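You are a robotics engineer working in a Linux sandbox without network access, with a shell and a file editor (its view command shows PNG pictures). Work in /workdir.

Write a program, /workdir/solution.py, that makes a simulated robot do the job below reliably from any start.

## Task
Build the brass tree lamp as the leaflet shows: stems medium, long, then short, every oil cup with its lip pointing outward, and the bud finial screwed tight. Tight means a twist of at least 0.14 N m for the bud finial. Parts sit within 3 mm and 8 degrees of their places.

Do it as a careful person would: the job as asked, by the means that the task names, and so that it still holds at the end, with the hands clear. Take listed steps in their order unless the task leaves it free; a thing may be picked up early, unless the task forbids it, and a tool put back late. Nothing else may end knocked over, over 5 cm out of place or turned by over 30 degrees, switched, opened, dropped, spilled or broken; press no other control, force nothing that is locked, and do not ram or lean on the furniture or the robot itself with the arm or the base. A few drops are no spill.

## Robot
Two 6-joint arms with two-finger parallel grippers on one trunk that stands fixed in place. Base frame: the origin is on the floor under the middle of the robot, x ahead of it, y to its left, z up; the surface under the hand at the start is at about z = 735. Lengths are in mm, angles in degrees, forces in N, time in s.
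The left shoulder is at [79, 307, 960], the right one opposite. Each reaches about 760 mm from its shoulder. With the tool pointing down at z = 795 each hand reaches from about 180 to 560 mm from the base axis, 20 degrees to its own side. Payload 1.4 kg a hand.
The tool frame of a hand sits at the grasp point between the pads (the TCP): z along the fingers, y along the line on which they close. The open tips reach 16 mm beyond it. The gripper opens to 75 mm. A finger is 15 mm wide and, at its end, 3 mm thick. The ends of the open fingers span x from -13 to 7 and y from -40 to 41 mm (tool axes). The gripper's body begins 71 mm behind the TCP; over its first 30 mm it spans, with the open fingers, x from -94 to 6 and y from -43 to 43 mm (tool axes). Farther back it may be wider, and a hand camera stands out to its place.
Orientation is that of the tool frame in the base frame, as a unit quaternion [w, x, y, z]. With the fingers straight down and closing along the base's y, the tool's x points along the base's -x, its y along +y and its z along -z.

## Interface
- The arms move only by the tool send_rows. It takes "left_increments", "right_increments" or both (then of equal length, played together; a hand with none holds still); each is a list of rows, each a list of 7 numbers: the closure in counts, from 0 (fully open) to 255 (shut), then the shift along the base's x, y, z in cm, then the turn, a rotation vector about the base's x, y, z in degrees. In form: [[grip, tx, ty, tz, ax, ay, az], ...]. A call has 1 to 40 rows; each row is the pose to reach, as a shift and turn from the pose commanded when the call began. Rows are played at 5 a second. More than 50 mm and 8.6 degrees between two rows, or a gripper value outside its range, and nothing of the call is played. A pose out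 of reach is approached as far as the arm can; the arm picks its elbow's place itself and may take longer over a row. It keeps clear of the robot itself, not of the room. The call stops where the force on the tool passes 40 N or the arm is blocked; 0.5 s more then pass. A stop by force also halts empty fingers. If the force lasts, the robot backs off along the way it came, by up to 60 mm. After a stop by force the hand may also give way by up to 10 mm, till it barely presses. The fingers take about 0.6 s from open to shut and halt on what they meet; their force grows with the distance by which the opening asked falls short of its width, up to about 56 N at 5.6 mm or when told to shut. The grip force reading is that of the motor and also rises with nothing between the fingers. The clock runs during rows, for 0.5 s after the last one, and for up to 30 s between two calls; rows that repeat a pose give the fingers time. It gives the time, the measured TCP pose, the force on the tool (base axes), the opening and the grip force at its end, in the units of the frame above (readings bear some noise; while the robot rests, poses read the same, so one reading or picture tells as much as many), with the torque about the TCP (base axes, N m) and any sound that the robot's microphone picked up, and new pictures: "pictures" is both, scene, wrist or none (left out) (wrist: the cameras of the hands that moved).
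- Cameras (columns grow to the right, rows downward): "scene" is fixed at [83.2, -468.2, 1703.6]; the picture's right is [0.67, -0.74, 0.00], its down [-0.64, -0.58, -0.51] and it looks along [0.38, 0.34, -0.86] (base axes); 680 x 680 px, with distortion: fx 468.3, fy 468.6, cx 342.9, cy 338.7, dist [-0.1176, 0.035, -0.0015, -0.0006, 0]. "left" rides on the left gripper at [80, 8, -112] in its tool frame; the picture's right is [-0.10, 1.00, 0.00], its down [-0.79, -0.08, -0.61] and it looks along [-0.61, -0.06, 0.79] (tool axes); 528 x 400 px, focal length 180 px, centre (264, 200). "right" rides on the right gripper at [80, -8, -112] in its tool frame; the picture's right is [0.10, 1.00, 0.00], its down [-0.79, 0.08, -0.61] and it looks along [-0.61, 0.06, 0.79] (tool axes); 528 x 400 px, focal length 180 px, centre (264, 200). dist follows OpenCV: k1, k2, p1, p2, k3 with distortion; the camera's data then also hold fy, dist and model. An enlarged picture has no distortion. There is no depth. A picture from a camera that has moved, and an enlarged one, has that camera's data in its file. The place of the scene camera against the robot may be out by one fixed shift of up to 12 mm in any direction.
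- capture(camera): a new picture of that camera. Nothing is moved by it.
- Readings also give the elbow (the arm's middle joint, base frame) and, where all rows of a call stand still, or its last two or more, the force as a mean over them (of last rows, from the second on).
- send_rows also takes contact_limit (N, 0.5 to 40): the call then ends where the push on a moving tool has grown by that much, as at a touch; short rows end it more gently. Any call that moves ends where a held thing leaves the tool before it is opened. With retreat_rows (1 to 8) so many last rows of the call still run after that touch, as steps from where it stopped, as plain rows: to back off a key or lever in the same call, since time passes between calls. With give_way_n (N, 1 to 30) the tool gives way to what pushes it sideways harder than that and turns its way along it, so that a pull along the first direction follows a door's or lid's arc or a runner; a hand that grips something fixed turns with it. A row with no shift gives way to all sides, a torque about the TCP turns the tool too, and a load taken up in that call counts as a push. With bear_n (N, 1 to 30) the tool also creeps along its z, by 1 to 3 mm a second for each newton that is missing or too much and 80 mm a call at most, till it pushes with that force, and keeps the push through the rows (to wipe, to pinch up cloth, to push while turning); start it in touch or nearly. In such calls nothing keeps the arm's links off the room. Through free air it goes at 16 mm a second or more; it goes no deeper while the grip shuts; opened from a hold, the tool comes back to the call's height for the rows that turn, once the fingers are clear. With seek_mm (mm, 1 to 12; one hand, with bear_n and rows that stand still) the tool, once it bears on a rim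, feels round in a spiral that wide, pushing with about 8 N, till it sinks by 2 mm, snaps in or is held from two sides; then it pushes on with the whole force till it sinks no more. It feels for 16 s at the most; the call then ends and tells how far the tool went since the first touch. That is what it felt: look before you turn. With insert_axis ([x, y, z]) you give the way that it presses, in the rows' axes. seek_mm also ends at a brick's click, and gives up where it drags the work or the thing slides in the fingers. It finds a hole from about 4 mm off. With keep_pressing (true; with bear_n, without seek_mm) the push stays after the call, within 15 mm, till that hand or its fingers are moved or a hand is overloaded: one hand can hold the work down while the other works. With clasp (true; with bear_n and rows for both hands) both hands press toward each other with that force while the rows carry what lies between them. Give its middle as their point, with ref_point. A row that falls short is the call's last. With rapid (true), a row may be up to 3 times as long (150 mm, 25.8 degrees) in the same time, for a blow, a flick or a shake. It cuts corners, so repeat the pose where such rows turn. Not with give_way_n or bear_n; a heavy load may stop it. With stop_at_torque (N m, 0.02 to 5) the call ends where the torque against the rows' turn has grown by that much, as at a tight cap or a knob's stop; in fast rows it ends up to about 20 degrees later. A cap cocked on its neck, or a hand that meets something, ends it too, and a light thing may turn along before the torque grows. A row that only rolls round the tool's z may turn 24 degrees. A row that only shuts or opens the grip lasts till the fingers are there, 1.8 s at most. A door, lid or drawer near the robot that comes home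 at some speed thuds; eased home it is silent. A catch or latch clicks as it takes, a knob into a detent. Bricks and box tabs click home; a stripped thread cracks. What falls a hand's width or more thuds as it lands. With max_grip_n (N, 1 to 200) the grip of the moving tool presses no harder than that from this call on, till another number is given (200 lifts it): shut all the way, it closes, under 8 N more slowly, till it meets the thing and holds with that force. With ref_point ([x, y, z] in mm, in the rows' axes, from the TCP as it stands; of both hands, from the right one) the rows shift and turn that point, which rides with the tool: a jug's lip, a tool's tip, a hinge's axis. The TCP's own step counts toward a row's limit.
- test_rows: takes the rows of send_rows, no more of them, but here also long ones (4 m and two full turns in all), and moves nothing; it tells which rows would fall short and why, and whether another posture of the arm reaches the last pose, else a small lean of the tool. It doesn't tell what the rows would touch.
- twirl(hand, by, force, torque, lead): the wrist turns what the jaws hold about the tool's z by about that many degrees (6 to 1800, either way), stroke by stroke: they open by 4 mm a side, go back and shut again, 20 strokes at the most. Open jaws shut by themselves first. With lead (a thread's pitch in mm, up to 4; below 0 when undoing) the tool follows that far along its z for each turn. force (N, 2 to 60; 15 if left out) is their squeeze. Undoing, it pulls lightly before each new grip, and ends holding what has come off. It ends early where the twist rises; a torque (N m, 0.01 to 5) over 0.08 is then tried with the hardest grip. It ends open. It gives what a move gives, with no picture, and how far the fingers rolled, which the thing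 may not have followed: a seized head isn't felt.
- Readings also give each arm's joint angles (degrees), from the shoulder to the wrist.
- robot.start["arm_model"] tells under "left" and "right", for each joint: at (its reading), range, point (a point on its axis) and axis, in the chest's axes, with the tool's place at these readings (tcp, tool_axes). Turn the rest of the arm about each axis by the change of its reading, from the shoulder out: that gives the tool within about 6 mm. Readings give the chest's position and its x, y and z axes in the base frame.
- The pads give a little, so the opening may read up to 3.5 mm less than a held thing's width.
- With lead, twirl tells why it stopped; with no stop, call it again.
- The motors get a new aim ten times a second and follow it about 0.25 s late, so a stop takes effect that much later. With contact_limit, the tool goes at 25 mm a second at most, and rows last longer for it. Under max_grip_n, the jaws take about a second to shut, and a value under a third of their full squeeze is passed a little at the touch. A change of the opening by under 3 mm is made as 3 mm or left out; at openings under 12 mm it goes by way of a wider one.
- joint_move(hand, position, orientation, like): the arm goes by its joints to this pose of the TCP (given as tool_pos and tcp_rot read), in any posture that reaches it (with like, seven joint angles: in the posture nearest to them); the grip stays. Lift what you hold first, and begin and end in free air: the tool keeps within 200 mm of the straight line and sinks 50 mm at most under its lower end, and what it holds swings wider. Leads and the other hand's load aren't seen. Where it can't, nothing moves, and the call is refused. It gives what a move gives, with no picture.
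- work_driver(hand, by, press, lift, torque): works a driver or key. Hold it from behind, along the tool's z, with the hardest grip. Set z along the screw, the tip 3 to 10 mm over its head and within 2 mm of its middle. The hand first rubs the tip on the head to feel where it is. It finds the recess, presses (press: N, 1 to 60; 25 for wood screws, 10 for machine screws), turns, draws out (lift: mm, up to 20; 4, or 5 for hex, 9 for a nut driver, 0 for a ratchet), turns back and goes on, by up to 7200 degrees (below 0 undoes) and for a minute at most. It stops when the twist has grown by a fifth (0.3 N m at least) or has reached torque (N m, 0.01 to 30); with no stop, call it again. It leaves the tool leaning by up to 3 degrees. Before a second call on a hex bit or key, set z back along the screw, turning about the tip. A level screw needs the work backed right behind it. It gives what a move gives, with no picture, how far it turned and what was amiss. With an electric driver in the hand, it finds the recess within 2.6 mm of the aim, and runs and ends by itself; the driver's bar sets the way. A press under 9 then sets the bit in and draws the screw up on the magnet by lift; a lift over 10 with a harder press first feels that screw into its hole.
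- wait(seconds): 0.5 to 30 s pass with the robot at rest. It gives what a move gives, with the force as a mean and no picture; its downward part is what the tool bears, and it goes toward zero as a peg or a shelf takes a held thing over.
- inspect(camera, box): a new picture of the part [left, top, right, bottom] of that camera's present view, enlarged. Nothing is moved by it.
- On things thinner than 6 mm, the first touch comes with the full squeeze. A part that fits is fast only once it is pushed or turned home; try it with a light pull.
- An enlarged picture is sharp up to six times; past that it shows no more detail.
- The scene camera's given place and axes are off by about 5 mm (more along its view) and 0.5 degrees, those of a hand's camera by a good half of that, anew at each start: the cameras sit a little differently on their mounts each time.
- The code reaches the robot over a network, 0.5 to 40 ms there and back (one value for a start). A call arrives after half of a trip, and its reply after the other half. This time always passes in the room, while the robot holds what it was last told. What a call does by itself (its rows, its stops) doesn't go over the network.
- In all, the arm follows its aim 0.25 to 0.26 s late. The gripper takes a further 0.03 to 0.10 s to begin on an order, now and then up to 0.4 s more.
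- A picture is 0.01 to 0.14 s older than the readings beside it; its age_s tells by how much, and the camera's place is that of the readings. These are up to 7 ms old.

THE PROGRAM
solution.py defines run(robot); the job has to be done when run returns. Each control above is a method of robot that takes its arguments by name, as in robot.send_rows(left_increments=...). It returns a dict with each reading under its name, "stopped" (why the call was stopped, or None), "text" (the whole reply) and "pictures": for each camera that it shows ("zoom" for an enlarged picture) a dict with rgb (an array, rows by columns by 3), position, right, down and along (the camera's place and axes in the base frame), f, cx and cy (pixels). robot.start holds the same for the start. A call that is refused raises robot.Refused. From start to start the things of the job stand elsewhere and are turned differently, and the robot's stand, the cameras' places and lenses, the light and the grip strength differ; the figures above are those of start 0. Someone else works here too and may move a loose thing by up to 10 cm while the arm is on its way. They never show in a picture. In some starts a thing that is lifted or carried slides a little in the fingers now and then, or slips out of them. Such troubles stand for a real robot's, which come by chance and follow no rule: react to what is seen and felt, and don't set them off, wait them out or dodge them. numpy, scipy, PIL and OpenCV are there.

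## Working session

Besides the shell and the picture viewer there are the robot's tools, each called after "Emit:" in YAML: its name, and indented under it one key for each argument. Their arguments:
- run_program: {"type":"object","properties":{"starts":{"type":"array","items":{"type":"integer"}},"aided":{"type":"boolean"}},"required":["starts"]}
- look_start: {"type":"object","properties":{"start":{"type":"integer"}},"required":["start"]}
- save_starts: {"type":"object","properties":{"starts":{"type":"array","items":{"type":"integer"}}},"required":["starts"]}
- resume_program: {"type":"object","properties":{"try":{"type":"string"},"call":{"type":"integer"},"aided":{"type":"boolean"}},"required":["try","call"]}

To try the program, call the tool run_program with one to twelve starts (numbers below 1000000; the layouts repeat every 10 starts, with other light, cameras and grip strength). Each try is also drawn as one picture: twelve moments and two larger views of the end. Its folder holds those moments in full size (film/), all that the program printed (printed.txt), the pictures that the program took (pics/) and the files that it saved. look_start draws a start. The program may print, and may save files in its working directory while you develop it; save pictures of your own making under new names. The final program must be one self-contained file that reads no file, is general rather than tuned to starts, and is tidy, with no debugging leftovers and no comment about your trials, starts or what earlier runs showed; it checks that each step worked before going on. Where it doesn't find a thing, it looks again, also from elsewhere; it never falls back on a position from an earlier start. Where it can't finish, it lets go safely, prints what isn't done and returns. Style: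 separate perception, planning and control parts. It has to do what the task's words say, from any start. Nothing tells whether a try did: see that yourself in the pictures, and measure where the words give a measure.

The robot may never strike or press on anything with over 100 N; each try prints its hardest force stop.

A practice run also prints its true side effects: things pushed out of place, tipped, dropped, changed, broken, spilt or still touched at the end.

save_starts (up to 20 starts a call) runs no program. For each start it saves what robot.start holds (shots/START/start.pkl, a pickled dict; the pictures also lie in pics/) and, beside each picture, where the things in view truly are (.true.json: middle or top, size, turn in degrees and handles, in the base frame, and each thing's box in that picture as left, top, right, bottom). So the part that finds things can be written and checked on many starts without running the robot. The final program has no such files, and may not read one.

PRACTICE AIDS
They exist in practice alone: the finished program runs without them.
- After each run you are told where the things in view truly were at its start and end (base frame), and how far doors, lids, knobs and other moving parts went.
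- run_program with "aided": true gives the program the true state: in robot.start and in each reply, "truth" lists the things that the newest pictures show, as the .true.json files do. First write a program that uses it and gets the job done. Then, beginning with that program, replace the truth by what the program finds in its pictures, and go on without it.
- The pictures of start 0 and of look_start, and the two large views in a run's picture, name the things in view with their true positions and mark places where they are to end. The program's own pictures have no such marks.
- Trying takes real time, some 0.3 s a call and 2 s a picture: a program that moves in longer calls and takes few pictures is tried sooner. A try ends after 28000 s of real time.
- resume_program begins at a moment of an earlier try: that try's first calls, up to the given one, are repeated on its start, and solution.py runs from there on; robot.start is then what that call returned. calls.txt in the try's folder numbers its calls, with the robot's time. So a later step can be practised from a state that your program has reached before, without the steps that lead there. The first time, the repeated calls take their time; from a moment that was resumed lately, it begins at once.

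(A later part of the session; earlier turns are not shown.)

```bash
cd /workdir && cat dev/src/d_planning.py
```

```text
# ======================================================================================
# Planning: the work place, grasps, moves, views and paths
# ======================================================================================

CLEAR_ENOUGH = 14.0
LEAST_ROOM = -1.0
HOVER_Z = 850.0
STOP_COST = 7.0
CHANCE = np.random.default_rng(0)
GRIP_POINT = np.array([-3.0, 0.0, 7.5])
SHALLOW_GRIP_POINT = np.array([-2.0, 0.0, 11.0])
AROUND = np.arange(0.0, 360.0, 10.0)
LEANS = np.array([8, 16, 24, 32, 39, 45, 51, 55.5, 57, 60, 66, 74, 82])
LEVEL_GRIPS = tool_attitude(AROUND[::2, None], np.arange(-50, 60, 6.0)).reshape(-1, 4, 4)
PITCHES = np.concatenate([np.r_[-90, -LEANS[::-1], 0, LEANS] + half for half in (0, 180)])


class Obstacles:
    """What an arm has to stay clear of: convex solids, and clusters of points on smaller things."""

    def __init__(self, solids, clusters):
        self.solids, self.clusters = solids, clusters
        self.centres = (clusters.max(1) + clusters.min(1)) / 2
        self.radii = norm(clusters - self.centres[:, None]).max(1)

    def clearance(self, shells, enough=CLEAR_ENOUGH):
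        """The least distance, up to enough, for each of many postures given as (poses, Shell) pairs."""
        least = np.full(len(shells[0][0]), enough)
        for poses, shell in shells:
            live = np.flatnonzero(least > -5)
            middles, radius = apply(poses[live], shell.middle[None])[:, 0], shell.radius + enough
            for solid in self.solids:
                rows = live[solid.distance(middles) < radius]
                least[rows] = np.minimum(least[rows], solid.distance(apply(poses[rows], shell.points)).min(1))
            rows, columns = np.nonzero((cdist(middles, self.centres) < radius + self.radii) & (least[live, None] > -5))
            rows = live[rows]
            local = ((self.centres[columns] - poses[rows, :3, 3])[:, None] @ poses[rows, :3, :3])[:, 0]
            for solid in shell.solids:
                near = solid.distance(local) - self.radii[columns] < least[rows]
                frames = poses[rows[near]]
                points = (self.clusters[columns[near]] - frames[:, None, :3, 3]) @ frames[:, :3, :3]
                np.minimum.at(least, rows[near], solid.distance(points).min(1))
        return least

    def blocking(self, eyes, target):
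        """How many clusters lie on the line of sight from each eye to the target."""
        rays, offsets = eyes - target, self.centres - target
        along = rays / norm(rays)[:, None] @ offsets.T
        across = np.sqrt(np.maximum(norm(offsets) ** 2 - along ** 2, 0))
        return ((along > 35) & (along < norm(rays)[:, None]) & (across < self.radii + 8)).sum(1)


class Scene:
    """What is known of the work place."""

    def __init__(self):
        self.work_board = self.parts_board = self.foot = None
        self.loose, self.fitted = [], []
        self.strays, self.failed_grasps = [], []

    @property
    def boards(self):
        return [board for board in (self.work_board, self.parts_board) if board is not None]

    @property
    def lamp(self):
        return [self.foot] + self.fitted if self.foot else []

    @property
    def pegs(self):
        return apply(self.work_board.pose, np.c_[PEGS, np.zeros(len(PEGS))])

    @property
    def zone(self):
        """Where loose parts can be."""
        return Convex(apply(self.work_board.pose, box((-260, 235), (-380, 765), (-60, 100))))

    @property
    def leaflet(self):
        return Body([np.vstack([box([x], (-235, 235), [z]) for x, z in ((122, -12), (122, 40), (235, 290))])],
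                    self.parts_board.pose)

    @property
    def ledges(self):
        """The boards as solids that hide what lies on the table behind them."""
        return [Convex(apply(board.pose, np.vstack([board.pieces[0] - depth * UP for depth in (1.5, 20)])))
                for board in self.boards]

    @property
    def basket(self):
        """The solid round what stands beside the parts board."""
        return Convex(apply(self.work_board.pose, box((-260, 300), (750, 1200), (-100, 100))))

    @property
    def easel(self):
        """The solid round the place where the leaflet stands."""
        return Convex(apply(self.work_board.pose, np.vstack([box((x, 300), (330, 770), [z])
                                                             for x, z in ((116, -15), (215, 290))])))

    def edge_distance(self, point):
        """How far the point lies outside the nearest board; negative over one."""
        gaps = np.array([np.abs(apply(invert(board.pose), point[None])[0]) - board.pieces[0].max(0)
                         for board in self.boards])[:, :2]
        return (norm(np.maximum(gaps, 0)) + np.minimum(gaps.max(1), 0)).min()

    def support(self, point):
        return BOARD_Z if self.edge_distance(point) < 0 else TABLE_Z

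    def settled(self, part):
        """A copy of the part that rests exactly on the table or a board, if it is that near to one."""
        gap = part.points[:, 2].min() - self.support(part.middle)
        return Body.of(part.kind, shift(0, 0, -gap * (abs(gap) < 6)) @ part.pose)

    def furniture(self, floor):
        """Solids for the table (filled up to the floor height), the robot's stand and all round the boards."""
        pieces = [box((-500, 1500), (-1500, 1500), (0, floor)), box((-500, 165), (-700, 700), (0, 900))]
        pieces += [box((-100, 140), (y - 55, y + 55), (0, 1010)) for y in (-300, 300)]
        pieces += [apply(board.pose, np.vstack([board.pieces[0], board.pieces[0] - 50 * UP])) for board in self.boards]
        if self.foot is None:
            pieces.append(box((370, 1500), (-1500, 1500), (0, 1000)))
        else:
            behind = box((232, 900), (-1000, 1500), (-100, 300))
            pieces += [apply(self.work_board.pose, behind), self.easel.corners, self.basket.corners]
        return [Convex(piece) for piece in pieces]

    def obstacles(self, without=None, floor=TABLE_Z, others=()):
        clusters = [CUP.clusters[:0], *others, *map(clustered, self.strays)]
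        clusters += [apply(body.pose, body.kind.clusters) for body in self.lamp + self.loose if body is not without]
        if self.work_board is not None:
            clusters += [clustered(np.vstack([ring(3.5, z, 4) for z in (4, 8, 12)])) + peg for peg in self.pegs]
        return Obstacles(self.furniture(floor), np.concatenate(clusters))

    def finished(self):
        """The scene as it would be with the whole lamp built, and the loose parts still where they are."""
        scene = copy.copy(self)
        scene.fitted = [Body.of(kind, self.seat(kind)) for kind in STACK]
        scene.fitted += [Body.of(CUP, socket) for crown in scene.fitted for socket in sockets_of(crown)]
        return scene

    def on_rod(self, kind):
        return next((body for body in self.fitted if body.kind is kind), None)

    def near_rod(self, point, distance=30.0):
        return self.foot is not None and norm((point - self.foot.pose[:3, 3])[:2]) < distance

    def round_rod(self, part):
        """Whether the rod goes through a part that is held."""
        return self.near_rod(part.middle) and part.pose[2, 3] < self.foot.pose[2, 3] + ROD_HEIGHT

    def cups_on(self, crown):
        """The cup in each of the crown's sockets, or None."""
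        cups = [body for body in self.fitted if body.kind is CUP]
        return [next((cup for cup in cups if norm((cup.pose - socket)[:3, 3]) < 20), None)
                for socket in sockets_of(crown)]

    def move_lamp(self, way):
        for body in self.lamp:
            body.pose = shift(way) @ body.pose

    def move_crown(self, crown, rotation):
        """Gives the crown another attitude; its cups go with it."""
        change = make_pose(rotation, crown.pose[:3, 3]) @ invert(crown.pose)
        for body in filter(None, [*self.cups_on(crown), crown]):
            body.pose = change @ body.pose

    def seat(self, kind):
        """Where a part of the stack belongs on the rod."""
        height = COLLAR_HEIGHT + sum(below.height for below in STACK[:STACK.index(kind)])
        return self.foot.pose @ shift(0, 0, height) @ turn("z", CROWN_YAW.get(kind, 0.0))


def sockets_of(crown):
    """The poses of a crown's cups, each with its lip outward."""
    count = crown.kind.folds if crown.kind.reach else 0
    return [crown.pose @ turn("z", 360.0 * k / count) @ shift(crown.kind.reach, 0, SOCKET_FLOOR) for k in range(count)]


def sits_well(part, pose):
    """Whether a part that is measured at the pose is in its place on the lamp."""
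    error = twist_between(part.pose, pose)
    if part.kind is CUP:
        return norm(error[:2]) < 6 and abs(error[2]) < 4.5 and norm(error[3:5]) < 4 and -7 < error[5] < 3.5
    return norm(error[3:5]) < 7 and abs(error[5]) < 6


class Grasps:
    """All the grasps of one kind of part, as a table of tool poses in the part's frame.

    Rows go round the part's axis. Columns pitch the hand against that axis; the last two take the part by its ends.
    The medium stem goes farthest down the rod, and is held nearer the tips so that the rod passes the hand's body.
    """

    def __init__(self, kind):
        self.kind = kind
        across = shift(0, 0, kind.grip_height) @ tool_attitude(0.0, PITCHES)
        by_ends = shift(kind.middle) @ tool_attitude(0.0, 90.0) @ turn("z", [90.0, -90.0])
        point = SHALLOW_GRIP_POINT if kind is MEDIUM else GRIP_POINT
        self.poses = turn("z", AROUND)[:, None] @ np.concatenate([across, by_ends]) @ shift(-point)
        self.widths = np.tile(np.r_[[kind.grip_width] * len(PITCHES), kind.height, kind.height], (len(AROUND), 1))
        self.openings = np.minimum(self.widths + 15, MAX_OPENING)
        extras = Obstacles([], kind.extra_clusters)
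        room = np.min([extras.clearance(hand_shells(self.poses.reshape(-1, 4, 4), openings.ravel()))
                       for openings in (self.openings, self.widths)], 0)
        self.costs = crowding_cost(room).reshape(self.widths.shape) / 2
        self.costs[:, -2:] += 4 if 90 in kind.tilts else np.inf

    def merged(self, costs):
        """Each grasp's least cost among those that the part's symmetry makes equal to it."""
        if self.kind.reversible:
            across = np.roll(costs[:, :-2], len(PITCHES) // 2, 1)
            costs = np.minimum(costs, np.hstack([across, costs[:, :-3:-1]]))
        folds = self.kind.folds or len(AROUND)
        return np.tile(costs.reshape(folds, -1, costs.shape[1]).min(0), (folds, 1))


def hover_height(pose):
    """The height at which the hand waits over a part at this pose."""
    return max(HOVER_Z, pose[2, 3] + 65)


def grip_z(tools):
    return apply(tools, GRIP_POINT[None])[..., 0, 2]


def raised(tools, height):
    """The tool poses lifted till their grip points are at that height at least."""
    return shift(0.0, 0.0, np.maximum(height - grip_z(tools), 0)) @ tools


def crowding_cost(clearance, least=LEAST_ROOM):
    room = np.maximum(clearance - least, 0)
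    return np.where(room > 0, 60 / (room + 2) - 60 / (CLEAR_ENOUGH - least + 2), np.inf)


@functools.cache
def grasps_of(kind):
    return Grasps(kind)


def tool_costs(model, obstacles, tools, openings, heights, least_room=LEAST_ROOM):
    """How awkward each tool pose is, the way up through the heights (of the grip point) included."""
    heights = (0, *heights, min(heights) - 22, min(heights) - 44, min(heights) - 66)
    joints = np.array([model.joints_for(raised(tools, height)) for height in heights])
    leeway = model.leeway(joints).min(0)
    room = np.where(leeway > least_room + 3, CLEAR_ENOUGH, least_room)
    for level in joints:
        live = room > least_room
        room[live] = np.minimum(room[live], obstacles.clearance(model.shells(level[live], openings[live])))
    posture = np.nan_to_num((joints[0, :, 4] / 60) ** 2 + (joints[0, :, 5] / 120) ** 2)
    return crowding_cost(room, least_room) + 12 / np.clip(leeway, 0.5, 15) + posture + 8 * np.abs(tools[:, 2, 1])


def grasp_costs(model, obstacles, kind, pose, heights=None, slant=np.eye(4)):
    """The table of costs for holding a part at that pose with each of its grasps.

    A cup is hard to measure from the side, so grasps that bring the camera low cost more for it.
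    """
    grasps = grasps_of(kind)
    tools = pose @ grasps.poses @ slant
    live = np.isfinite(grasps.costs).any(0) & (np.abs(tools[..., 2, 1]) < 0.55) & (tools[..., 2, 2] < 0.1)
    costs = np.full(live.shape, np.inf)
    costs[live] = tool_costs(model, obstacles, tools[live], grasps.openings[live], heights or [hover_height(pose)])
    grazing = np.degrees(np.arcsin(-tools[..., 2, 0].clip(-1, 0))) - 33
    return costs + 0.3 * np.maximum(grazing, 0) * (kind is CUP)


def fitting_costs(model, obstacles, kind, pose, heights):
    """The same for fitting a part. Grasps from which the camera cannot look under it cost more."""
    camera_rise = (pose @ grasps_of(kind).poses)[..., 2, 0]
    blind = 8 * np.maximum(camera_rise, 0) if kind is CUP else 60 * np.maximum(camera_rise + 0.4, 0)
    return 2 * grasp_costs(model, obstacles, kind, pose, heights) + blind


def picking_costs(model, scene, part):
    """The same for taking a part, with the table of grasps: where it is hard to get at, they may slant a little.

    A round part that lies where the hand cannot square up to it is taken askew.
    """
    grasps, obstacles, part = grasps_of(part.kind), scene.obstacles(part), scene.settled(part)
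    tables, holds = [], []

    def consider(cost, yaw=0.0, slant=np.eye(4)):
        pose = turn_about(part.middle, yaw) @ part.pose
        tables.append(grasp_costs(model, obstacles, part.kind, pose, slant=slant) + grasps.costs + cost)
        holds.append(invert(part.pose) @ pose @ grasps.poses @ slant)

    consider(0.0)
    if np.min(tables) > 10 and norm(part.middle - model.shoulder[:3, 3]) < 720:
        for twist in box((-5, 0, 5), (-3, 0, 3), (-5, 0, 5)):
            consider(norm(twist) / 3, slant=nudge(shift(GRIP_POINT), np.r_[twist, 0, 0, 0]) @ shift(-GRIP_POINT))
        if np.min(tables) > 20 and tilt_of(part.pose) > 30 and not part.kind.folds:
            for yaw in (-24, -16, -10, 10, 16, 24):
                consider(abs(yaw) / 2, yaw)
    rows, columns = np.indices(grasps.costs.shape)
    return np.min(tables, 0), np.array(holds)[np.argmin(tables, 0), rows, columns]


class Move:
    """One arm takes the part with a grasp, and carries it to a stop on the way or, with none, to its goal.

    falls: the part is meant to tip over when it is let go at the stop.
    """

    def __init__(self, arm, part, grasp, index, cost, stop, falls=False):
        grasps = grasps_of(part.kind)
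        self.arm, self.part, self.grasp, self.cost, self.stop, self.falls = arm, part, grasp, cost, stop, falls
        self.width, self.opening = grasps.widths[index], grasps.openings[index]


def free_spots(scene, obstacles, kind, arms, margin, slack=0.0):
    """Places, well apart, with level room for a part, less the slack; those handy for all the arms come first."""
    table_end = scene.work_board.pose[1, 3] - TABLE_END
    spots = box(np.arange(280, 560, 12.0), np.arange(table_end + kind.radius + 60, 300, 12.0), [BOARD_Z])
    room = (cdist(spots[:, :2], obstacles.centres[:, :2]) - obstacles.radii / 2).min(1)
    room = np.minimum(room, scene.easel.distance(spots) + 7) - kind.radius
    reach = cdist(spots[:, :2], [arm.model.shoulder[:2, 3] for arm in arms])
    awkward = (((reach - 390) / 90) ** 2).max(1) - np.minimum(room, 90) / 25
    chosen = []
    for index in np.argsort(awkward):
        spot, edge = spots[index], scene.edge_distance(spots[index])
        level = edge < -margin or edge > kind.radius + 8
        if room[index] > 15 - slack and level and all(norm(spot - other) > 70 for other in chosen):
            chosen.append(spot)
            yield np.r_[spot[:2], scene.support(spot)]


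def resting_at(kind, attitudes, spot):
    """The poses in which a part, turned like the attitudes, rests with its middle over the spot."""
    centred = shift(-apply(attitudes, kind.middle[None])[..., 0, :]) @ attitudes
    return shift(spot - UP * apply(centred, kind.corners)[..., 2:].min(-2)) @ centred


def nearest_equal(kind, pose, actual):
    """Of the poses that the part's symmetry makes equal to this one, the nearest to the actual pose."""
    equals = kind.equals(pose)
    return equals[np.argmin(norm(twist_between(actual, equals)))]


def upright_stops(scene, obstacles, part, arms):
    """Stops at which the part stands, as (pose, {arm: table of costs}). A crown's arms may reach between things."""
    kind, merged = part.kind, grasps_of(part.kind).merged
    around = Obstacles([scene.easel], obstacles.clusters)
    spots = list(itertools.islice(free_spots(scene, obstacles, kind, arms, 20, kind.reach / 4), 12))
    for spot in spots[:2] + [spot for spot in spots[2:] if spot[2] == BOARD_Z][:2]:
        tables = {arm: grasp_costs(arm.model, obstacles, kind, shift(spot)) for arm in arms}
        poses = shift(spot) @ turn("z", AROUND[:len(AROUND) // kind.folds if kind.folds else 1])
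        for row in np.flatnonzero(around.clearance([(poses, kind.shell)]) > (12 if kind.reach else 5)):
            yield poses[row], {arm: merged(np.roll(tables[arm], -row, 0)) for arm in arms}


def lying_stops(scene, obstacles, part, arms):
    """Stops at which the part lies as it does now, or flat if it is round, but in a better place and direction."""
    kind, merged = part.kind, grasps_of(part.kind).merged
    attitude = part.pose if kind.folds else aligned(part.pose, heading(bearing(part.pose[:3, 2])))
    for spot in itertools.islice(free_spots(scene, obstacles, kind, arms, 40), 1):
        outward = bearing(spot - arms[-1].model.shoulder[:3, 3]) - bearing(part.pose[:3, 2])
        for angle in np.arange(0, 180 if kind.reversible else 360, 45):
            pose = resting_at(kind, turn("z", outward + angle) @ attitude, spot)
            yield pose, {arm: merged(grasp_costs(arm.model, obstacles, kind, pose)) for arm in arms}


def plan_dropping(scene, part, picks, holds):
    """The cheapest move that lets a part go just over a free spot, as nearly on its foot or its side as may be.

    So a cup that is upside down, or a part that leans on something, comes to lie in a way that can be worked with.
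    """
    kind, obstacles, moves = part.kind, scene.finished().obstacles(part), []
    for arm, costs in picks.items():
        spots = list(itertools.islice(free_spots(scene, obstacles, kind, [arm], 50), 2))
        bests = [(row, column) for column in range(costs.shape[1]) for row in np.argsort(costs[:, column])[:3]]
        for index, spot, fall in itertools.product(bests, spots, (2, 12)):
            grasp, opening = holds[arm][index], grasps_of(kind).openings[index]
            attitudes = LEVEL_GRIPS @ invert(grasp)
            if kind is CUP:
                attitudes = attitudes[(tilt_of(attitudes) < 104) & (attitudes[:, 2, 0] > -0.3)]
            if np.isfinite(costs[index]) and len(attitudes):
                poses = resting_at(kind, attitudes, spot + fall * UP)
                askew = tilt_of(poses) if kind.folds else np.abs(tilt_of(poses) - 90)
                total = tool_costs(arm.model, obstacles, poses @ grasp, np.full(len(poses), opening), [HOVER_Z])
                total += askew / 4 + costs[index] + fall / 2
                moves.append(Move(arm, part, grasp, index, total.min(), poses[np.argmin(total)], falls=True))
    return min((move for move in moves if np.isfinite(move.cost)), key=lambda move: move.cost, default=None)


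def plan_move(scene, part, goal_costs, builder, helper, early=False):
    """The first move of the cheapest chain of moves to a goal at which the builder's grasps cost so much.

    early: the part is to wait at a stop that stays within reach when the lamp is built.
    """
    kind, grasps = part.kind, grasps_of(part.kind)
    arms = [builder] if part.middle[1] < scene.parts_board.pose[1, 3] - 330 else [builder, helper]
    picks, holds = {}, {}
    for arm in arms:
        picks[arm], holds[arm] = picking_costs(arm.model, scene, part)
        tools = part.pose @ holds[arm]
        cameras = (raised(tools, hover_height(part.pose)) @ arm.model.mount)[..., :3, 3]
        picks[arm] += 15 * scene.basket.hides(part.middle, cameras.reshape(-1, 3)).reshape(cameras.shape[:-1])
        for failed in scene.failed_grasps:
            difference = tools - failed
            picks[arm] += 8 * ((norm(difference[..., :3, :3]).sum(-1) < 0.9) & (norm(difference[..., :3, 3]) < 30))
    if kind is CUP and tilt_of(part.pose) > 120:
        return plan_dropping(scene, part, picks, holds)
    never = np.full(goal_costs.shape, np.inf)
    to_goal = {builder: grasps.merged(goal_costs), helper: never}
    by_stops = {arm: never for arm in arms}
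    next_stop = {arm: np.zeros(goal_costs.shape, int) for arm in arms}
    stops, least = [], min(pick.min() for pick in picks.values()) + goal_costs.min()

    def cheapest():
        moves = []
        for arm in arms:
            for ahead in [by_stops[arm]] + ([] if early else [to_goal[arm]]):
                costs = picks[arm] + ahead
                index = np.unravel_index(np.argmin(costs), costs.shape)
                if np.isfinite(costs[index]):
                    stop = stops[next_stop[arm][index]][0] if ahead is by_stops[arm] else None
                    moves.append(Move(arm, part, holds[arm][index], index, costs[index], stop))
        return min(moves, key=lambda move: move.cost, default=None)

    for more_stops in (upright_stops, lying_stops)[:2 if tilt_of(part.pose) > 30 else 1]:
        move = cheapest()
        if move is not None and move.cost <= least + STOP_COST * (2 if stops else 1):
            break
        stops += more_stops(scene, (scene.finished() if early else scene).obstacles(part), part, arms)
        for _, (number, (pose, tables)) in itertools.product(range(2), enumerate(stops)):
            rest = min((tables[arm] + grasps.costs + np.minimum(to_goal[arm], by_stops[arm])).min() for arm in arms)
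            for arm in arms:
                costs = tables[arm] + rest + STOP_COST * (1 if tilt_of(pose) < 1 else 1.5)
                next_stop[arm][costs < by_stops[arm]] = number
                by_stops[arm] = np.minimum(by_stops[arm], costs)
    return cheapest() or (plan_dropping(scene, part, picks, holds) if tilt_of(part.pose) > 5 else None)


def plan_clearing(scene, part, builder, helper):
    """A move that takes away the nearest neighbour of a part which the hands cannot get at."""
    near = [other for other in scene.loose if 0 < norm(other.middle - part.middle) < other.kind.radius + 130]
    moves = (plan_move(scene, other, np.zeros(grasps_of(other.kind).costs.shape), builder, helper, early=True)
             for other in sorted(near, key=lambda other: norm(other.middle - part.middle)))
    return next(filter(None, moves), None)


def best_placing(model, obstacles, poses, in_hand, opening, heights=(HOVER_Z,)):
    """Of several poses for a held part, the one that the arm reaches best; None if it reaches none."""
    tools = poses @ invert(in_hand)
    costs = tool_costs(model, obstacles, tools, np.full(len(tools), opening), heights, least_room=-2.5)
    return poses[np.argmin(costs)] if np.isfinite(costs.min()) else None


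def turning_range(model, obstacles, tool, point, opening):
    """The least and the greatest angle by which the hand can swing about the upright line through the point."""
    angles = np.arange(-180, 181, 3.0)
    joints = model.joints_for(turn_about(point, angles) @ tool)
    free = model.leeway(joints) > 3
    free[free] = obstacles.clearance(model.shells(joints[free], opening)) > 1
    barred = np.r_[-183, angles[~free], 183]
    return min(barred[barred <= 0].max() + 3, 0), max(barred[barred >= 0].min() - 3, 0)


def plan_screwing(model, obstacles, finial, opening):
    """The tool pose on the standing finial from which the hand can swing the farthest, both ways together."""
    point = finial.pose[:3, 3] + FINIAL.grip_height * UP
    pitches = np.array([12, 16, 20, 24, 28, 34, 42.0])
    tools = shift(point) @ tool_attitude(bearing(point - model.shoulder[:3, 3]), pitches) @ shift(-GRIP_POINT)
    return max(tools, key=lambda tool: np.ptp(turning_range(model, obstacles, tool, point, opening)))


def plan_view(model, obstacles, joints, target, azimuth, pitch, distance, roll=None):
    """Joints that show the target in the camera's free field, seen as nearly as may be from that way and distance."""
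    grid = np.array(list(itertools.product((0, 15, -15, 30, -30, 50, -50, 75, -75), (0, 10, -10, 20, -20, 35),
                                           (1, 0.8, 1.25, 1.6), (0, 30, -30, 60, -60, 90, -90), (10, 22))))
    side, rise, stretch, spin, aim = grid.T
    rays = tool_attitude(azimuth + side, pitch + rise)
    tools = (shift(target) @ rays @ shift(0.0, 0.0, -distance * stretch) @ turn("z", spin + (roll or 0))
             @ turn("y", aim) @ shift(-model.mount[:3, 3]))
    options = model.joints_for(tools)
    costs = ((side / 25) ** 2 + (rise / 14) ** 2 + (np.log(stretch) / 0.3) ** 2
             + (spin / (80 if roll is None else 25)) ** 2 + np.nan_to_num(np.abs(options - joints).max(1)) / 100)
    ranked = [i for i in np.argsort(costs) if model.leeway(options[i]) > 4]
    for batch in np.array_split(ranked, len(ranked) // 100 + 1):
        if len(batch):
            room = obstacles.clearance(model.shells(options[batch], MAX_OPENING))
            total = costs[batch] + obstacles.blocking(model.camera(options[batch])[:, :3, 3], target) / 2
            if room.max() >= CLEAR_ENOUGH:
                return options[batch[np.argmin(np.where(room >= CLEAR_ENOUGH, total, np.inf))]]
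    return None


def straight_path(model, start, end, step=5.0):
    """Joints along the straight way between two tool poses."""
    twist = twist_between(start, end)
    shares = np.linspace(0, 1, int(max(norm(twist[3:]), 4 * norm(twist[:3])) / step) + 2)
    return model.joints_for(np.array([nudge(start, twist * share) for share in shares]))


def clear_way(model, obstacles, tool, opening):
    """The shift by which an open hand best gets clear of what is between its fingers; zero if it reaches none."""
    back, level = -tool[:3, 2], -heading(bearing(tool[:3, 1]) - 90)
    ways = [60 * back, 60 * UP + 30 * back, 45 * UP, 45 * UP + 45 * level, 20 * UP + 60 * level]
    paths = [straight_path(model, tool, shift(way) @ tool) for way in ways]
    options = [(round(obstacles.clearance(model.shells(path, opening)).clip(-3, 6).mean(), 1), way)
               for way, path in zip(ways, paths) if model.leeway(path[1:]).min() > 1]
    return max(options, key=lambda option: option[0], default=(0, np.zeros(3)))[1]


def via_postures(model, end):
    """Postures through which the arm may come to, or leave, the end of a path."""
    tool = model.tool(end)
    backed = [model.joints_for(shift(way) @ tool)
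              for way in (50 * UP, 110 * UP, 200 * UP, -60 * tool[:3, 2], -130 * tool[:3, 2])]
    folded = [np.r_[end[0], lean, elbow, wrist, end[4:] * share]
              for lean, elbow, wrist in ((-10, 85, 55), (-15, 110, 70), (-25, 80, 45)) for share in (1, 0)]
    aside = [posture + [swing, 0, 0, 0, 0, 0] for posture in (end, backed[0], *backed[3:]) for swing in (-14, 14)]
    return backed + folded + aside


def plan_travel(model, obstacles, start, goal, shells, room, scatter=0):
    """A path of joints that keeps that much room, less near its ends; None if there is no way.

    shells(joints) tells the solids of the arm and of what it holds.
    scatter: how many postures are drawn by chance round each end, besides the usual ones.
    """
    nodes = [node for end in (start, goal) for node in via_postures(model, end)]
    nodes += [end + CHANCE.normal(size=6) * spread for end in (start, goal) for spread in np.linspace(4, 25, scatter)]
    nodes = np.array([node for node in nodes if model.leeway(node) > 2])
    nodes = [start, goal, *nodes[obstacles.clearance(shells(nodes), room) > min(room, 30) / 3]]
    ends = model.tool(np.array([start, goal]))[:, :3, 3]
    room_at_ends = obstacles.clearance(shells(np.array([start, goal])), room)

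    def is_free(a, b):
        joints = np.linspace(a, b, int(np.abs(a - b).max() / 2) + 2)
        wanted = (room_at_ends + cdist(model.tool(joints)[:, :3, 3], ends) * room / 250).min(1)
        return (obstacles.clearance(shells(joints), room) > np.minimum(wanted, room) - 2).all()

    queue, done = [(0.0, 0.0, [0])], set()
    while queue:
        _, length, route = heapq.heappop(queue)
        last = route[-1]
        if last in done or (last != 0 and not is_free(nodes[route[-2]], nodes[last])):
            continue
        if last == 1:
            return np.array([nodes[i] for i in route])
        done.add(last)
        for i in set(range(len(nodes))) - done:
            longer = length + np.abs(nodes[i] - nodes[last]).max() + 5
            heapq.heappush(queue, (longer + np.abs(nodes[i] - goal).max(), longer, route + [i]))
    return None
```

```bash
cd /workdir && cat dev/src/f_job.py
```

```text
# ======================================================================================
# The job: looking, handling and building
# ======================================================================================

VIEW_SIZE, VIEW_FOCAL = np.array([528, 400]), 180.0
CARRY_SQUEEZE = 25.0
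SCREW_SQUEEZE = 45.0
SCREW_OPENING = 44.0
SEATING_TORQUE = 0.15
AIMED_TWIST, LEAST_TWIST = 0.30, 0.21
MOST_STROKES = 40
MOST_TRIES = 20
TRAVEL_FLOOR = 800.0
ROOMY_WAYS = [(45.0, 0), (30.0, 0)]
TIGHT_WAYS = [(30.0, 40), (20.0, 40), (12.0, 60)]
PARTS_BOARD_LOOKS = [(-30, -90, -15), (-30, 70, 20), (-120, 0, 0)]
WORK_BOARD_LOOKS = [(-70, 60, -10), (-50, -130, 20), (70, -150, -15), (100, -20, -25), (90, 110, 20)]
HOVER_GAP = 10.0
BOARDS_APART = 560.0
POSTURE_SPREAD = (0.6, 0.6, 0.6, 4, 4, 4)
IN_HAND_SPREAD = (3, 3, 3, 1.5, 1.5, 1.5)


class Workshop:
    """Both arms and the scene: moves the arms through free air and keeps the scene up to date."""

    def __init__(self, robot):
        self.arms = self.builder, self.helper = Arm(robot, "right"), Arm(robot, "left")
        self.scene = Scene()
        self.last_seen = np.array([480.0, 0.0, BOARD_Z])
        self.false_alarms = []

    def other(self, arm):
        return self.helper if arm is self.builder else self.builder

    @property
    def loads(self):
        return [arm.load for arm in self.arms if arm.held]

    def brass(self, *but):
        """All the brass that is known, but for these bodies."""
        return [body for body in self.scene.lamp + self.scene.loose if body not in but]

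    def missing(self):
        """The kinds of the parts whose places are not known."""
        kinds = list(KIT)
        for body in self.scene.fitted + self.scene.loose + self.loads:
            kinds.remove(body.kind)
        return kinds

    def lose(self, part):
        """Notes that a loose part has to be looked for again."""
        self.scene.loose.remove(part)
        self.last_seen = part.middle

    def other_clusters(self, arm):
        other = self.other(arm)
        return [clustered(np.vstack([apply(pose, shell.points) for pose, shell in other.shells(other.joints)]), 60.0)]

    def follow_free_way(self, arm, goal, attempts):
        """Takes the arm to a posture, if one of the attempts (room, scatter) finds a way; tells whether one did."""
        for room, scatter in attempts:
            obstacles = self.scene.obstacles(floor=TRAVEL_FLOOR - room / 2, others=self.other_clusters(arm))
            path = plan_travel(arm.model, obstacles, arm.aim, goal, arm.shells, room, scatter)
            if path is not None:
                stopped = arm.follow(path)
                if stopped:
                    raise Setback(f"the {arm.side} arm stopped on its way: {stopped}")
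                arm.trust_reading()
                return True
        return False

    def reaches(self, arm, goal, beside_other=False):
        """The same, with the other arm making way if it has to, unless the arm is to work beside it."""
        if arm.model.leeway(goal) < 0:
            return False
        room = Obstacles([], self.other_clusters(arm)[0]).clearance(arm.shells(goal[None]), 60.0)[0]
        if room < 60 and not beside_other:
            self.park(self.other(arm))
        if self.follow_free_way(arm, goal, ROOMY_WAYS):
            return True
        if not beside_other:
            self.park(self.other(arm))
        return self.follow_free_way(arm, goal, TIGHT_WAYS)

    def travel(self, arm, tool):
        if not self.reaches(arm, arm.model.joints_for(tool)):
            raise Setback(f"no free way for the {arm.side} arm")

    def park(self, arm):
        goal = np.array([15.0 if arm is self.helper else -25.0, -15, 95, 65, 0, 0])
        if np.abs(arm.aim - goal).max() > 3:
            self.follow_free_way(arm, goal, ROOMY_WAYS + TIGHT_WAYS)

    def withdraw(self, arm):
        """Backs the open hand off what it has let go."""
        arm.slide(shift(clear_way(arm.model, self.scene.obstacles(), arm.tool, arm.opening)) @ arm.tool)

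    def view(self, arm, target, azimuth, pitch, distance, roll=None, beside_other=False):
        """Brings the arm's camera to bear on the target; tells whether it could."""
        others = self.other_clusters(arm) if beside_other else []
        toward = (arm.model.shoulder - self.other(arm).model.shoulder)[:3, 3] / 20
        obstacles = self.scene.obstacles(floor=TRAVEL_FLOOR + 15, others=others + [other + toward for other in others])
        goal = plan_view(arm.model, obstacles, arm.aim, target, azimuth, pitch, distance, roll)
        return goal is not None and self.reaches(arm, goal, beside_other)

    def picture(self, arm, points=None, spread=FIXED):
        """A picture that frames the points, or of the whole view."""
        window = None
        if points is not None:
            local = apply(invert(arm.model.camera(arm.joints)), points)
            pixels = (VIEW_SIZE / 2 + VIEW_FOCAL * local[:, :2] / np.maximum(local[:, 2:], 20)).clip(0, VIEW_SIZE)
            size = np.round(VIEW_SIZE * np.clip(((np.ptp(pixels, axis=0) + 24) / VIEW_SIZE).max(), 0.25, 0.6))
            corner = np.round((pixels.max(0) + pixels.min(0) - size) / 2).clip(0, VIEW_SIZE - size)
            window = np.r_[corner, corner + size]
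        rgb, focal, centre, joints = arm.shoot(window)
        other = self.other(arm)
        hand = [item for item in hand_shells(arm.model.tool(joints), arm.opening) if item[1] is not CAMERA]
        return Picture(rgb, focal, centre, Body([], arm.model.camera(joints), spread),
                       hand, other.model.shells(other.joints, other.opening), self.scene.ledges, joints)

    def find_mount(self, arm):
        """Measures where the camera sits against the fingers."""
        best = 0.0
        for y, azimuth in ((-40, 0), (-100, -30), (40, 30)):
            tool = shift(300, arm.model.shoulder[1, 3] + y, 900) @ tool_attitude(azimuth, -12.0)
            self.travel(arm, tool)
            rgb, focal, centre, _ = arm.shoot((172, 140, 356, 280))
            picture = Picture(rgb, focal, centre, Body([], arm.read_mount, (0.2, 0.2, 0.2, 3, 3, 3)))
            match = find_mount(picture, arm.opening)
            if match > best:
                best, arm.model.mount = match, picture.eye.pose
            if best > 0.8:
                break

    def learn_posture(self, arm, board=None):
        """Measures where the arm's camera truly is, against the boards and the foot, and refines its model.

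        board: one that is to be searched for first, because the model may still be far out. Gives the picture.
        """
        picture = self.picture(arm, spread=(2.5, 2.5, 2.5, 15, 15, 15) if board else POSTURE_SPREAD)
        if board:
            found = find_board(picture, 2 * board.pieces[0].max(0)[:2], board.pose[1, 3])
            if found is None:
                return picture
            picture.eye.pose = board.pose @ invert(found) @ picture.eye.pose
        scene = self.scene
        marks = scene.boards + [Body.of(FOOT, foot.pose, (0, 0, 0, 1.5, 1.5, 0)) for foot in scene.lamp[:1]]
        reaches = (10, 8, 6, 4, 3, 2, 2) if board else (4, 3, 2, 2)
        fit([picture], marks, reaches, scene.fitted + scene.loose + self.loads)
        match = max(mark.match for mark in marks)
        picture.doubtful = 0 < match < 0.5
        if match > 0.55:
            arm.model.learn(picture.joints, picture.eye.pose, picture.eye.covariance)
        if scene.foot and arm is self.builder and marks[0].match > 0.6:
            self.follow_foot(picture, marks[-1])
        return picture

    def follow_foot(self, picture, seen):
        """The foot is loose: moves the lamp toward where the foot is seen, and seeks it if it is not in its place."""
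        scene = self.scene
        if seen.match > 0.6:
            scene.move_lamp((seen.pose - scene.foot.pose)[:3, 3] / 2)
        elif picture.clear_view(scene.foot, scene.fitted + self.loads) > 0.5:
            seen, _ = seek_foot(picture.loosened(0.0), scene.foot.pose, 110, scene.fitted)
            log('FOOT sought %.2f' % seen.match, (seen.pose - scene.foot.pose)[:3, 3])  #dbg
            if seen.match > 0.7:
                scene.move_lamp((seen.pose - scene.foot.pose)[:3, 3])

    def mind_strays(self, picture):
        """Notes brass that no known part accounts for, so that the arms keep off it till it is examined."""
        scene = self.scene
        unseen = picture.mask([scene.leaflet]) | picture.screened()
        unseen |= cv2.dilate(picture.mask(self.brass() + self.loads), np.ones((15, 15), np.uint8))
        for blob in brass_blobs(picture, unseen, [], scene.zone):
            log('STRAY', blob.spot, 'area %.0f cut %.1f scale %.2f' % (blob.area, blob.cut, blob.scale))  #dbg
            noted = [stray.mean(0) for stray in scene.strays] + self.false_alarms
            steep = angle_between(picture.eye.pose[:3, 3] - blob.spot, UP) < 62
            new = all(norm((blob.spot - spot)[:2]) > 35 for spot in noted)
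            if steep and new and blob.area > 600 and blob.scale > 0.55:
                points = np.vstack([picture.on_plane(blob.pixels, BOARD_Z + height) for height in (5, 15, 25)])
                scene.strays.append(thinned(points, 6.0))
                show('stray', picture, self.brass())  #dbg

    def examine_strays(self):
        while self.scene.strays:
            spot = self.scene.strays[-1].mean(0)
            if not self.examine(spot, 150):
                self.false_alarms.append(spot)
            self.scene.strays.pop()

    def measure_board(self, size, near_y, aim_y, eye_spread):
        """Finds a board for the first time, against the one that is known already, if any."""
        for azimuth, pitch in ((0, 25), (20, 25), (-20, 25), (0, 40)):
            if self.view(self.builder, np.array([480.0, aim_y, BOARD_Z]), azimuth, pitch, 430, 0):
                picture = self.picture(self.builder, spread=eye_spread)
                found = find_board(picture, size, near_y)
                if found is not None:
                    boards = [board_body(size, found, (0, 0, 4, 20, 20, 0))] + self.scene.boards
                    fit([picture], boards, (12, 10, 8, 6, 4, 3, 2, 2), self.scene.lamp)
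                    if min(board.match for board in boards) > 0.5:
                        return board_body(size, boards[0].pose)
        raise Setback("a board is not to be seen")

    def calibrate(self, arm, board):
        """Looks at the board from several sides, to learn how far the arm's readings are out."""
        for azimuth, pitch, distance, roll in ((0, 25, 430, 0), (-30, 35, 420, 45), (-25, 50, 380, -30),
                                               (0, 55, 400, 0), (30, 50, 380, 30), (35, 30, 420, -45)):
            if self.view(arm, board.pose[:3, 3], azimuth, pitch, distance, roll):
                self.learn_posture(arm, board)
        if len(arm.model.sightings) < 4:
            raise Setback(f"the {arm.side} camera does not see its board well")

    def find_foot(self):
        """Finds the lamp foot on the work board, or finds it again."""
        scene, arm = self.scene, self.builder
        start = scene.foot.pose if scene.foot else scene.work_board.pose @ shift(0, 50, 0)
        for azimuth in (0, -30, 30):
            if self.view(arm, start[:3, 3], azimuth, 40, 400):
                foot, clutter = seek_foot(self.picture(arm), start, 110, scene.fitted)
                fit([self.picture(arm, foot.points)], [foot], (8, 5, 3, 3), clutter)
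                if foot.match > 0.55:
                    scene.foot = scene.foot or Body.of(FOOT, foot.pose)
                    scene.move_lamp((foot.pose - scene.foot.pose)[:3, 3])
                    return
        raise Setback("the lamp foot is not to be seen")

    def get_bearings(self):
        scene, builder, helper = self.scene, self.builder, self.helper
        scene.work_board = scene.parts_board = scene.foot = None
        self.find_mount(builder)
        self.find_mount(helper)
        y = builder.model.shoulder[1, 3]
        scene.work_board = self.measure_board(WORK_BOARD, y, y, (2, 2, 0.5, 5, 5, 12))
        self.calibrate(builder, scene.work_board)
        self.find_foot()
        self.park(helper)
        y = scene.work_board.pose[1, 3]
        scene.parts_board = self.measure_board(PARTS_BOARD, y + BOARDS_APART, y + BOARDS_APART / 2, POSTURE_SPREAD)
        self.calibrate(helper, scene.parts_board)

    def identify(self, *picture_sets):
        """Looks for the parts that are missing, in sets of pictures that show different places."""
        scene, wanted, findings = self.scene, self.missing(), []
        if not wanted:
            return []
        for pictures in picture_sets:
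            known = self.brass() + self.loads + [bodies[0] for bodies in findings]
            findings += find_parts(pictures, wanted, known, [scene.leaflet], scene.support, scene.zone)
        found = assign_kinds(findings, wanted)
        scene.loose += found
        [show('find', p, found, scene.lamp) for ps in picture_sets for p in ps]  #dbg
        [log('  found', b.kind.name, b.middle, 'tilt %.0f yaw %.0f match %.2f' % (tilt_of(b.pose), bearing(b.pose[:3, 0]), b.match)) for b in found]  #dbg
        return found

    def arm_for(self, point):
        return self.helper if point[1] > self.scene.parts_board.pose[1, 3] - 230 else self.builder

    def glance(self, point, azimuth, pitch, distance, radius):
        """A picture, if one can be had, of what lies within the radius round a point."""
        arm = self.arm_for(point)
        if not self.view(arm, point, bearing(point - arm.model.shoulder[:3, 3]) + azimuth, pitch, distance):
            return []
        return [] if self.learn_posture(arm).doubtful else [self.picture(arm, ring(radius, 0, 12) + point)]

    def survey(self):
        """Looks over both boards and round them, and takes stock afresh."""
        scene, picture_sets = self.scene, []
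        for board, looks in ((scene.parts_board, PARTS_BOARD_LOOKS), (scene.work_board, WORK_BOARD_LOOKS)):
            picture_sets.append([])
            for x, y, azimuth in looks:
                picture_sets[-1] += self.glance((board.pose @ shift(x, y, 0))[:3, 3], azimuth, 22, 340, 150)
        scene.loose = []
        self.identify(*picture_sets)

    def examine(self, point, radius):
        """Looks afresh, from two sides, at what lies round a point; gives the parts that it newly finds."""
        sides = CHANCE.uniform(-15, 15) + np.array([-35, 35])
        pictures = [picture for azimuth in sides for picture in self.glance(point, azimuth, 28, 170 + radius, radius)]
        self.forget_absent(pictures)
        return self.identify(pictures)

    def confirm(self, part):
        """Looks closely at a part that was found from afar."""
        self.scene.loose.remove(part)
        self.examine(part.middle, part.kind.radius + 20)
        if part.kind in self.missing() and all(norm(part.middle - other.middle) > 22 for other in self.scene.loose):
            self.scene.loose.append(part)

    def forget_absent(self, pictures):
        """Drops the loose parts that the pictures show not to be in their places."""
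        for part in list(self.scene.loose):
            others = self.brass(part) + self.loads
            views = [picture for picture in pictures if picture.clear_view(part, others) > 0.7]
            if views and max(measured(view, part, 8, resting_spread(part.pose), others).match for view in views) < 0.45:
                self.scene.loose.remove(part)

    def search(self, kind):
        """Looks where a part was last seen, then farther and farther off, till none of that kind is missing."""
        near = np.r_[self.last_seen[:2], BOARD_Z]
        spots = apply(self.scene.work_board.pose, box((-130, 90), np.arange(-260, 700, 170), [0]))
        for spot in [near] + sorted(spots, key=lambda spot: norm(spot - near)):
            if kind in self.missing():
                for part in self.examine(spot, 150):
                    if part in self.scene.loose:
                        self.confirm(part)
```

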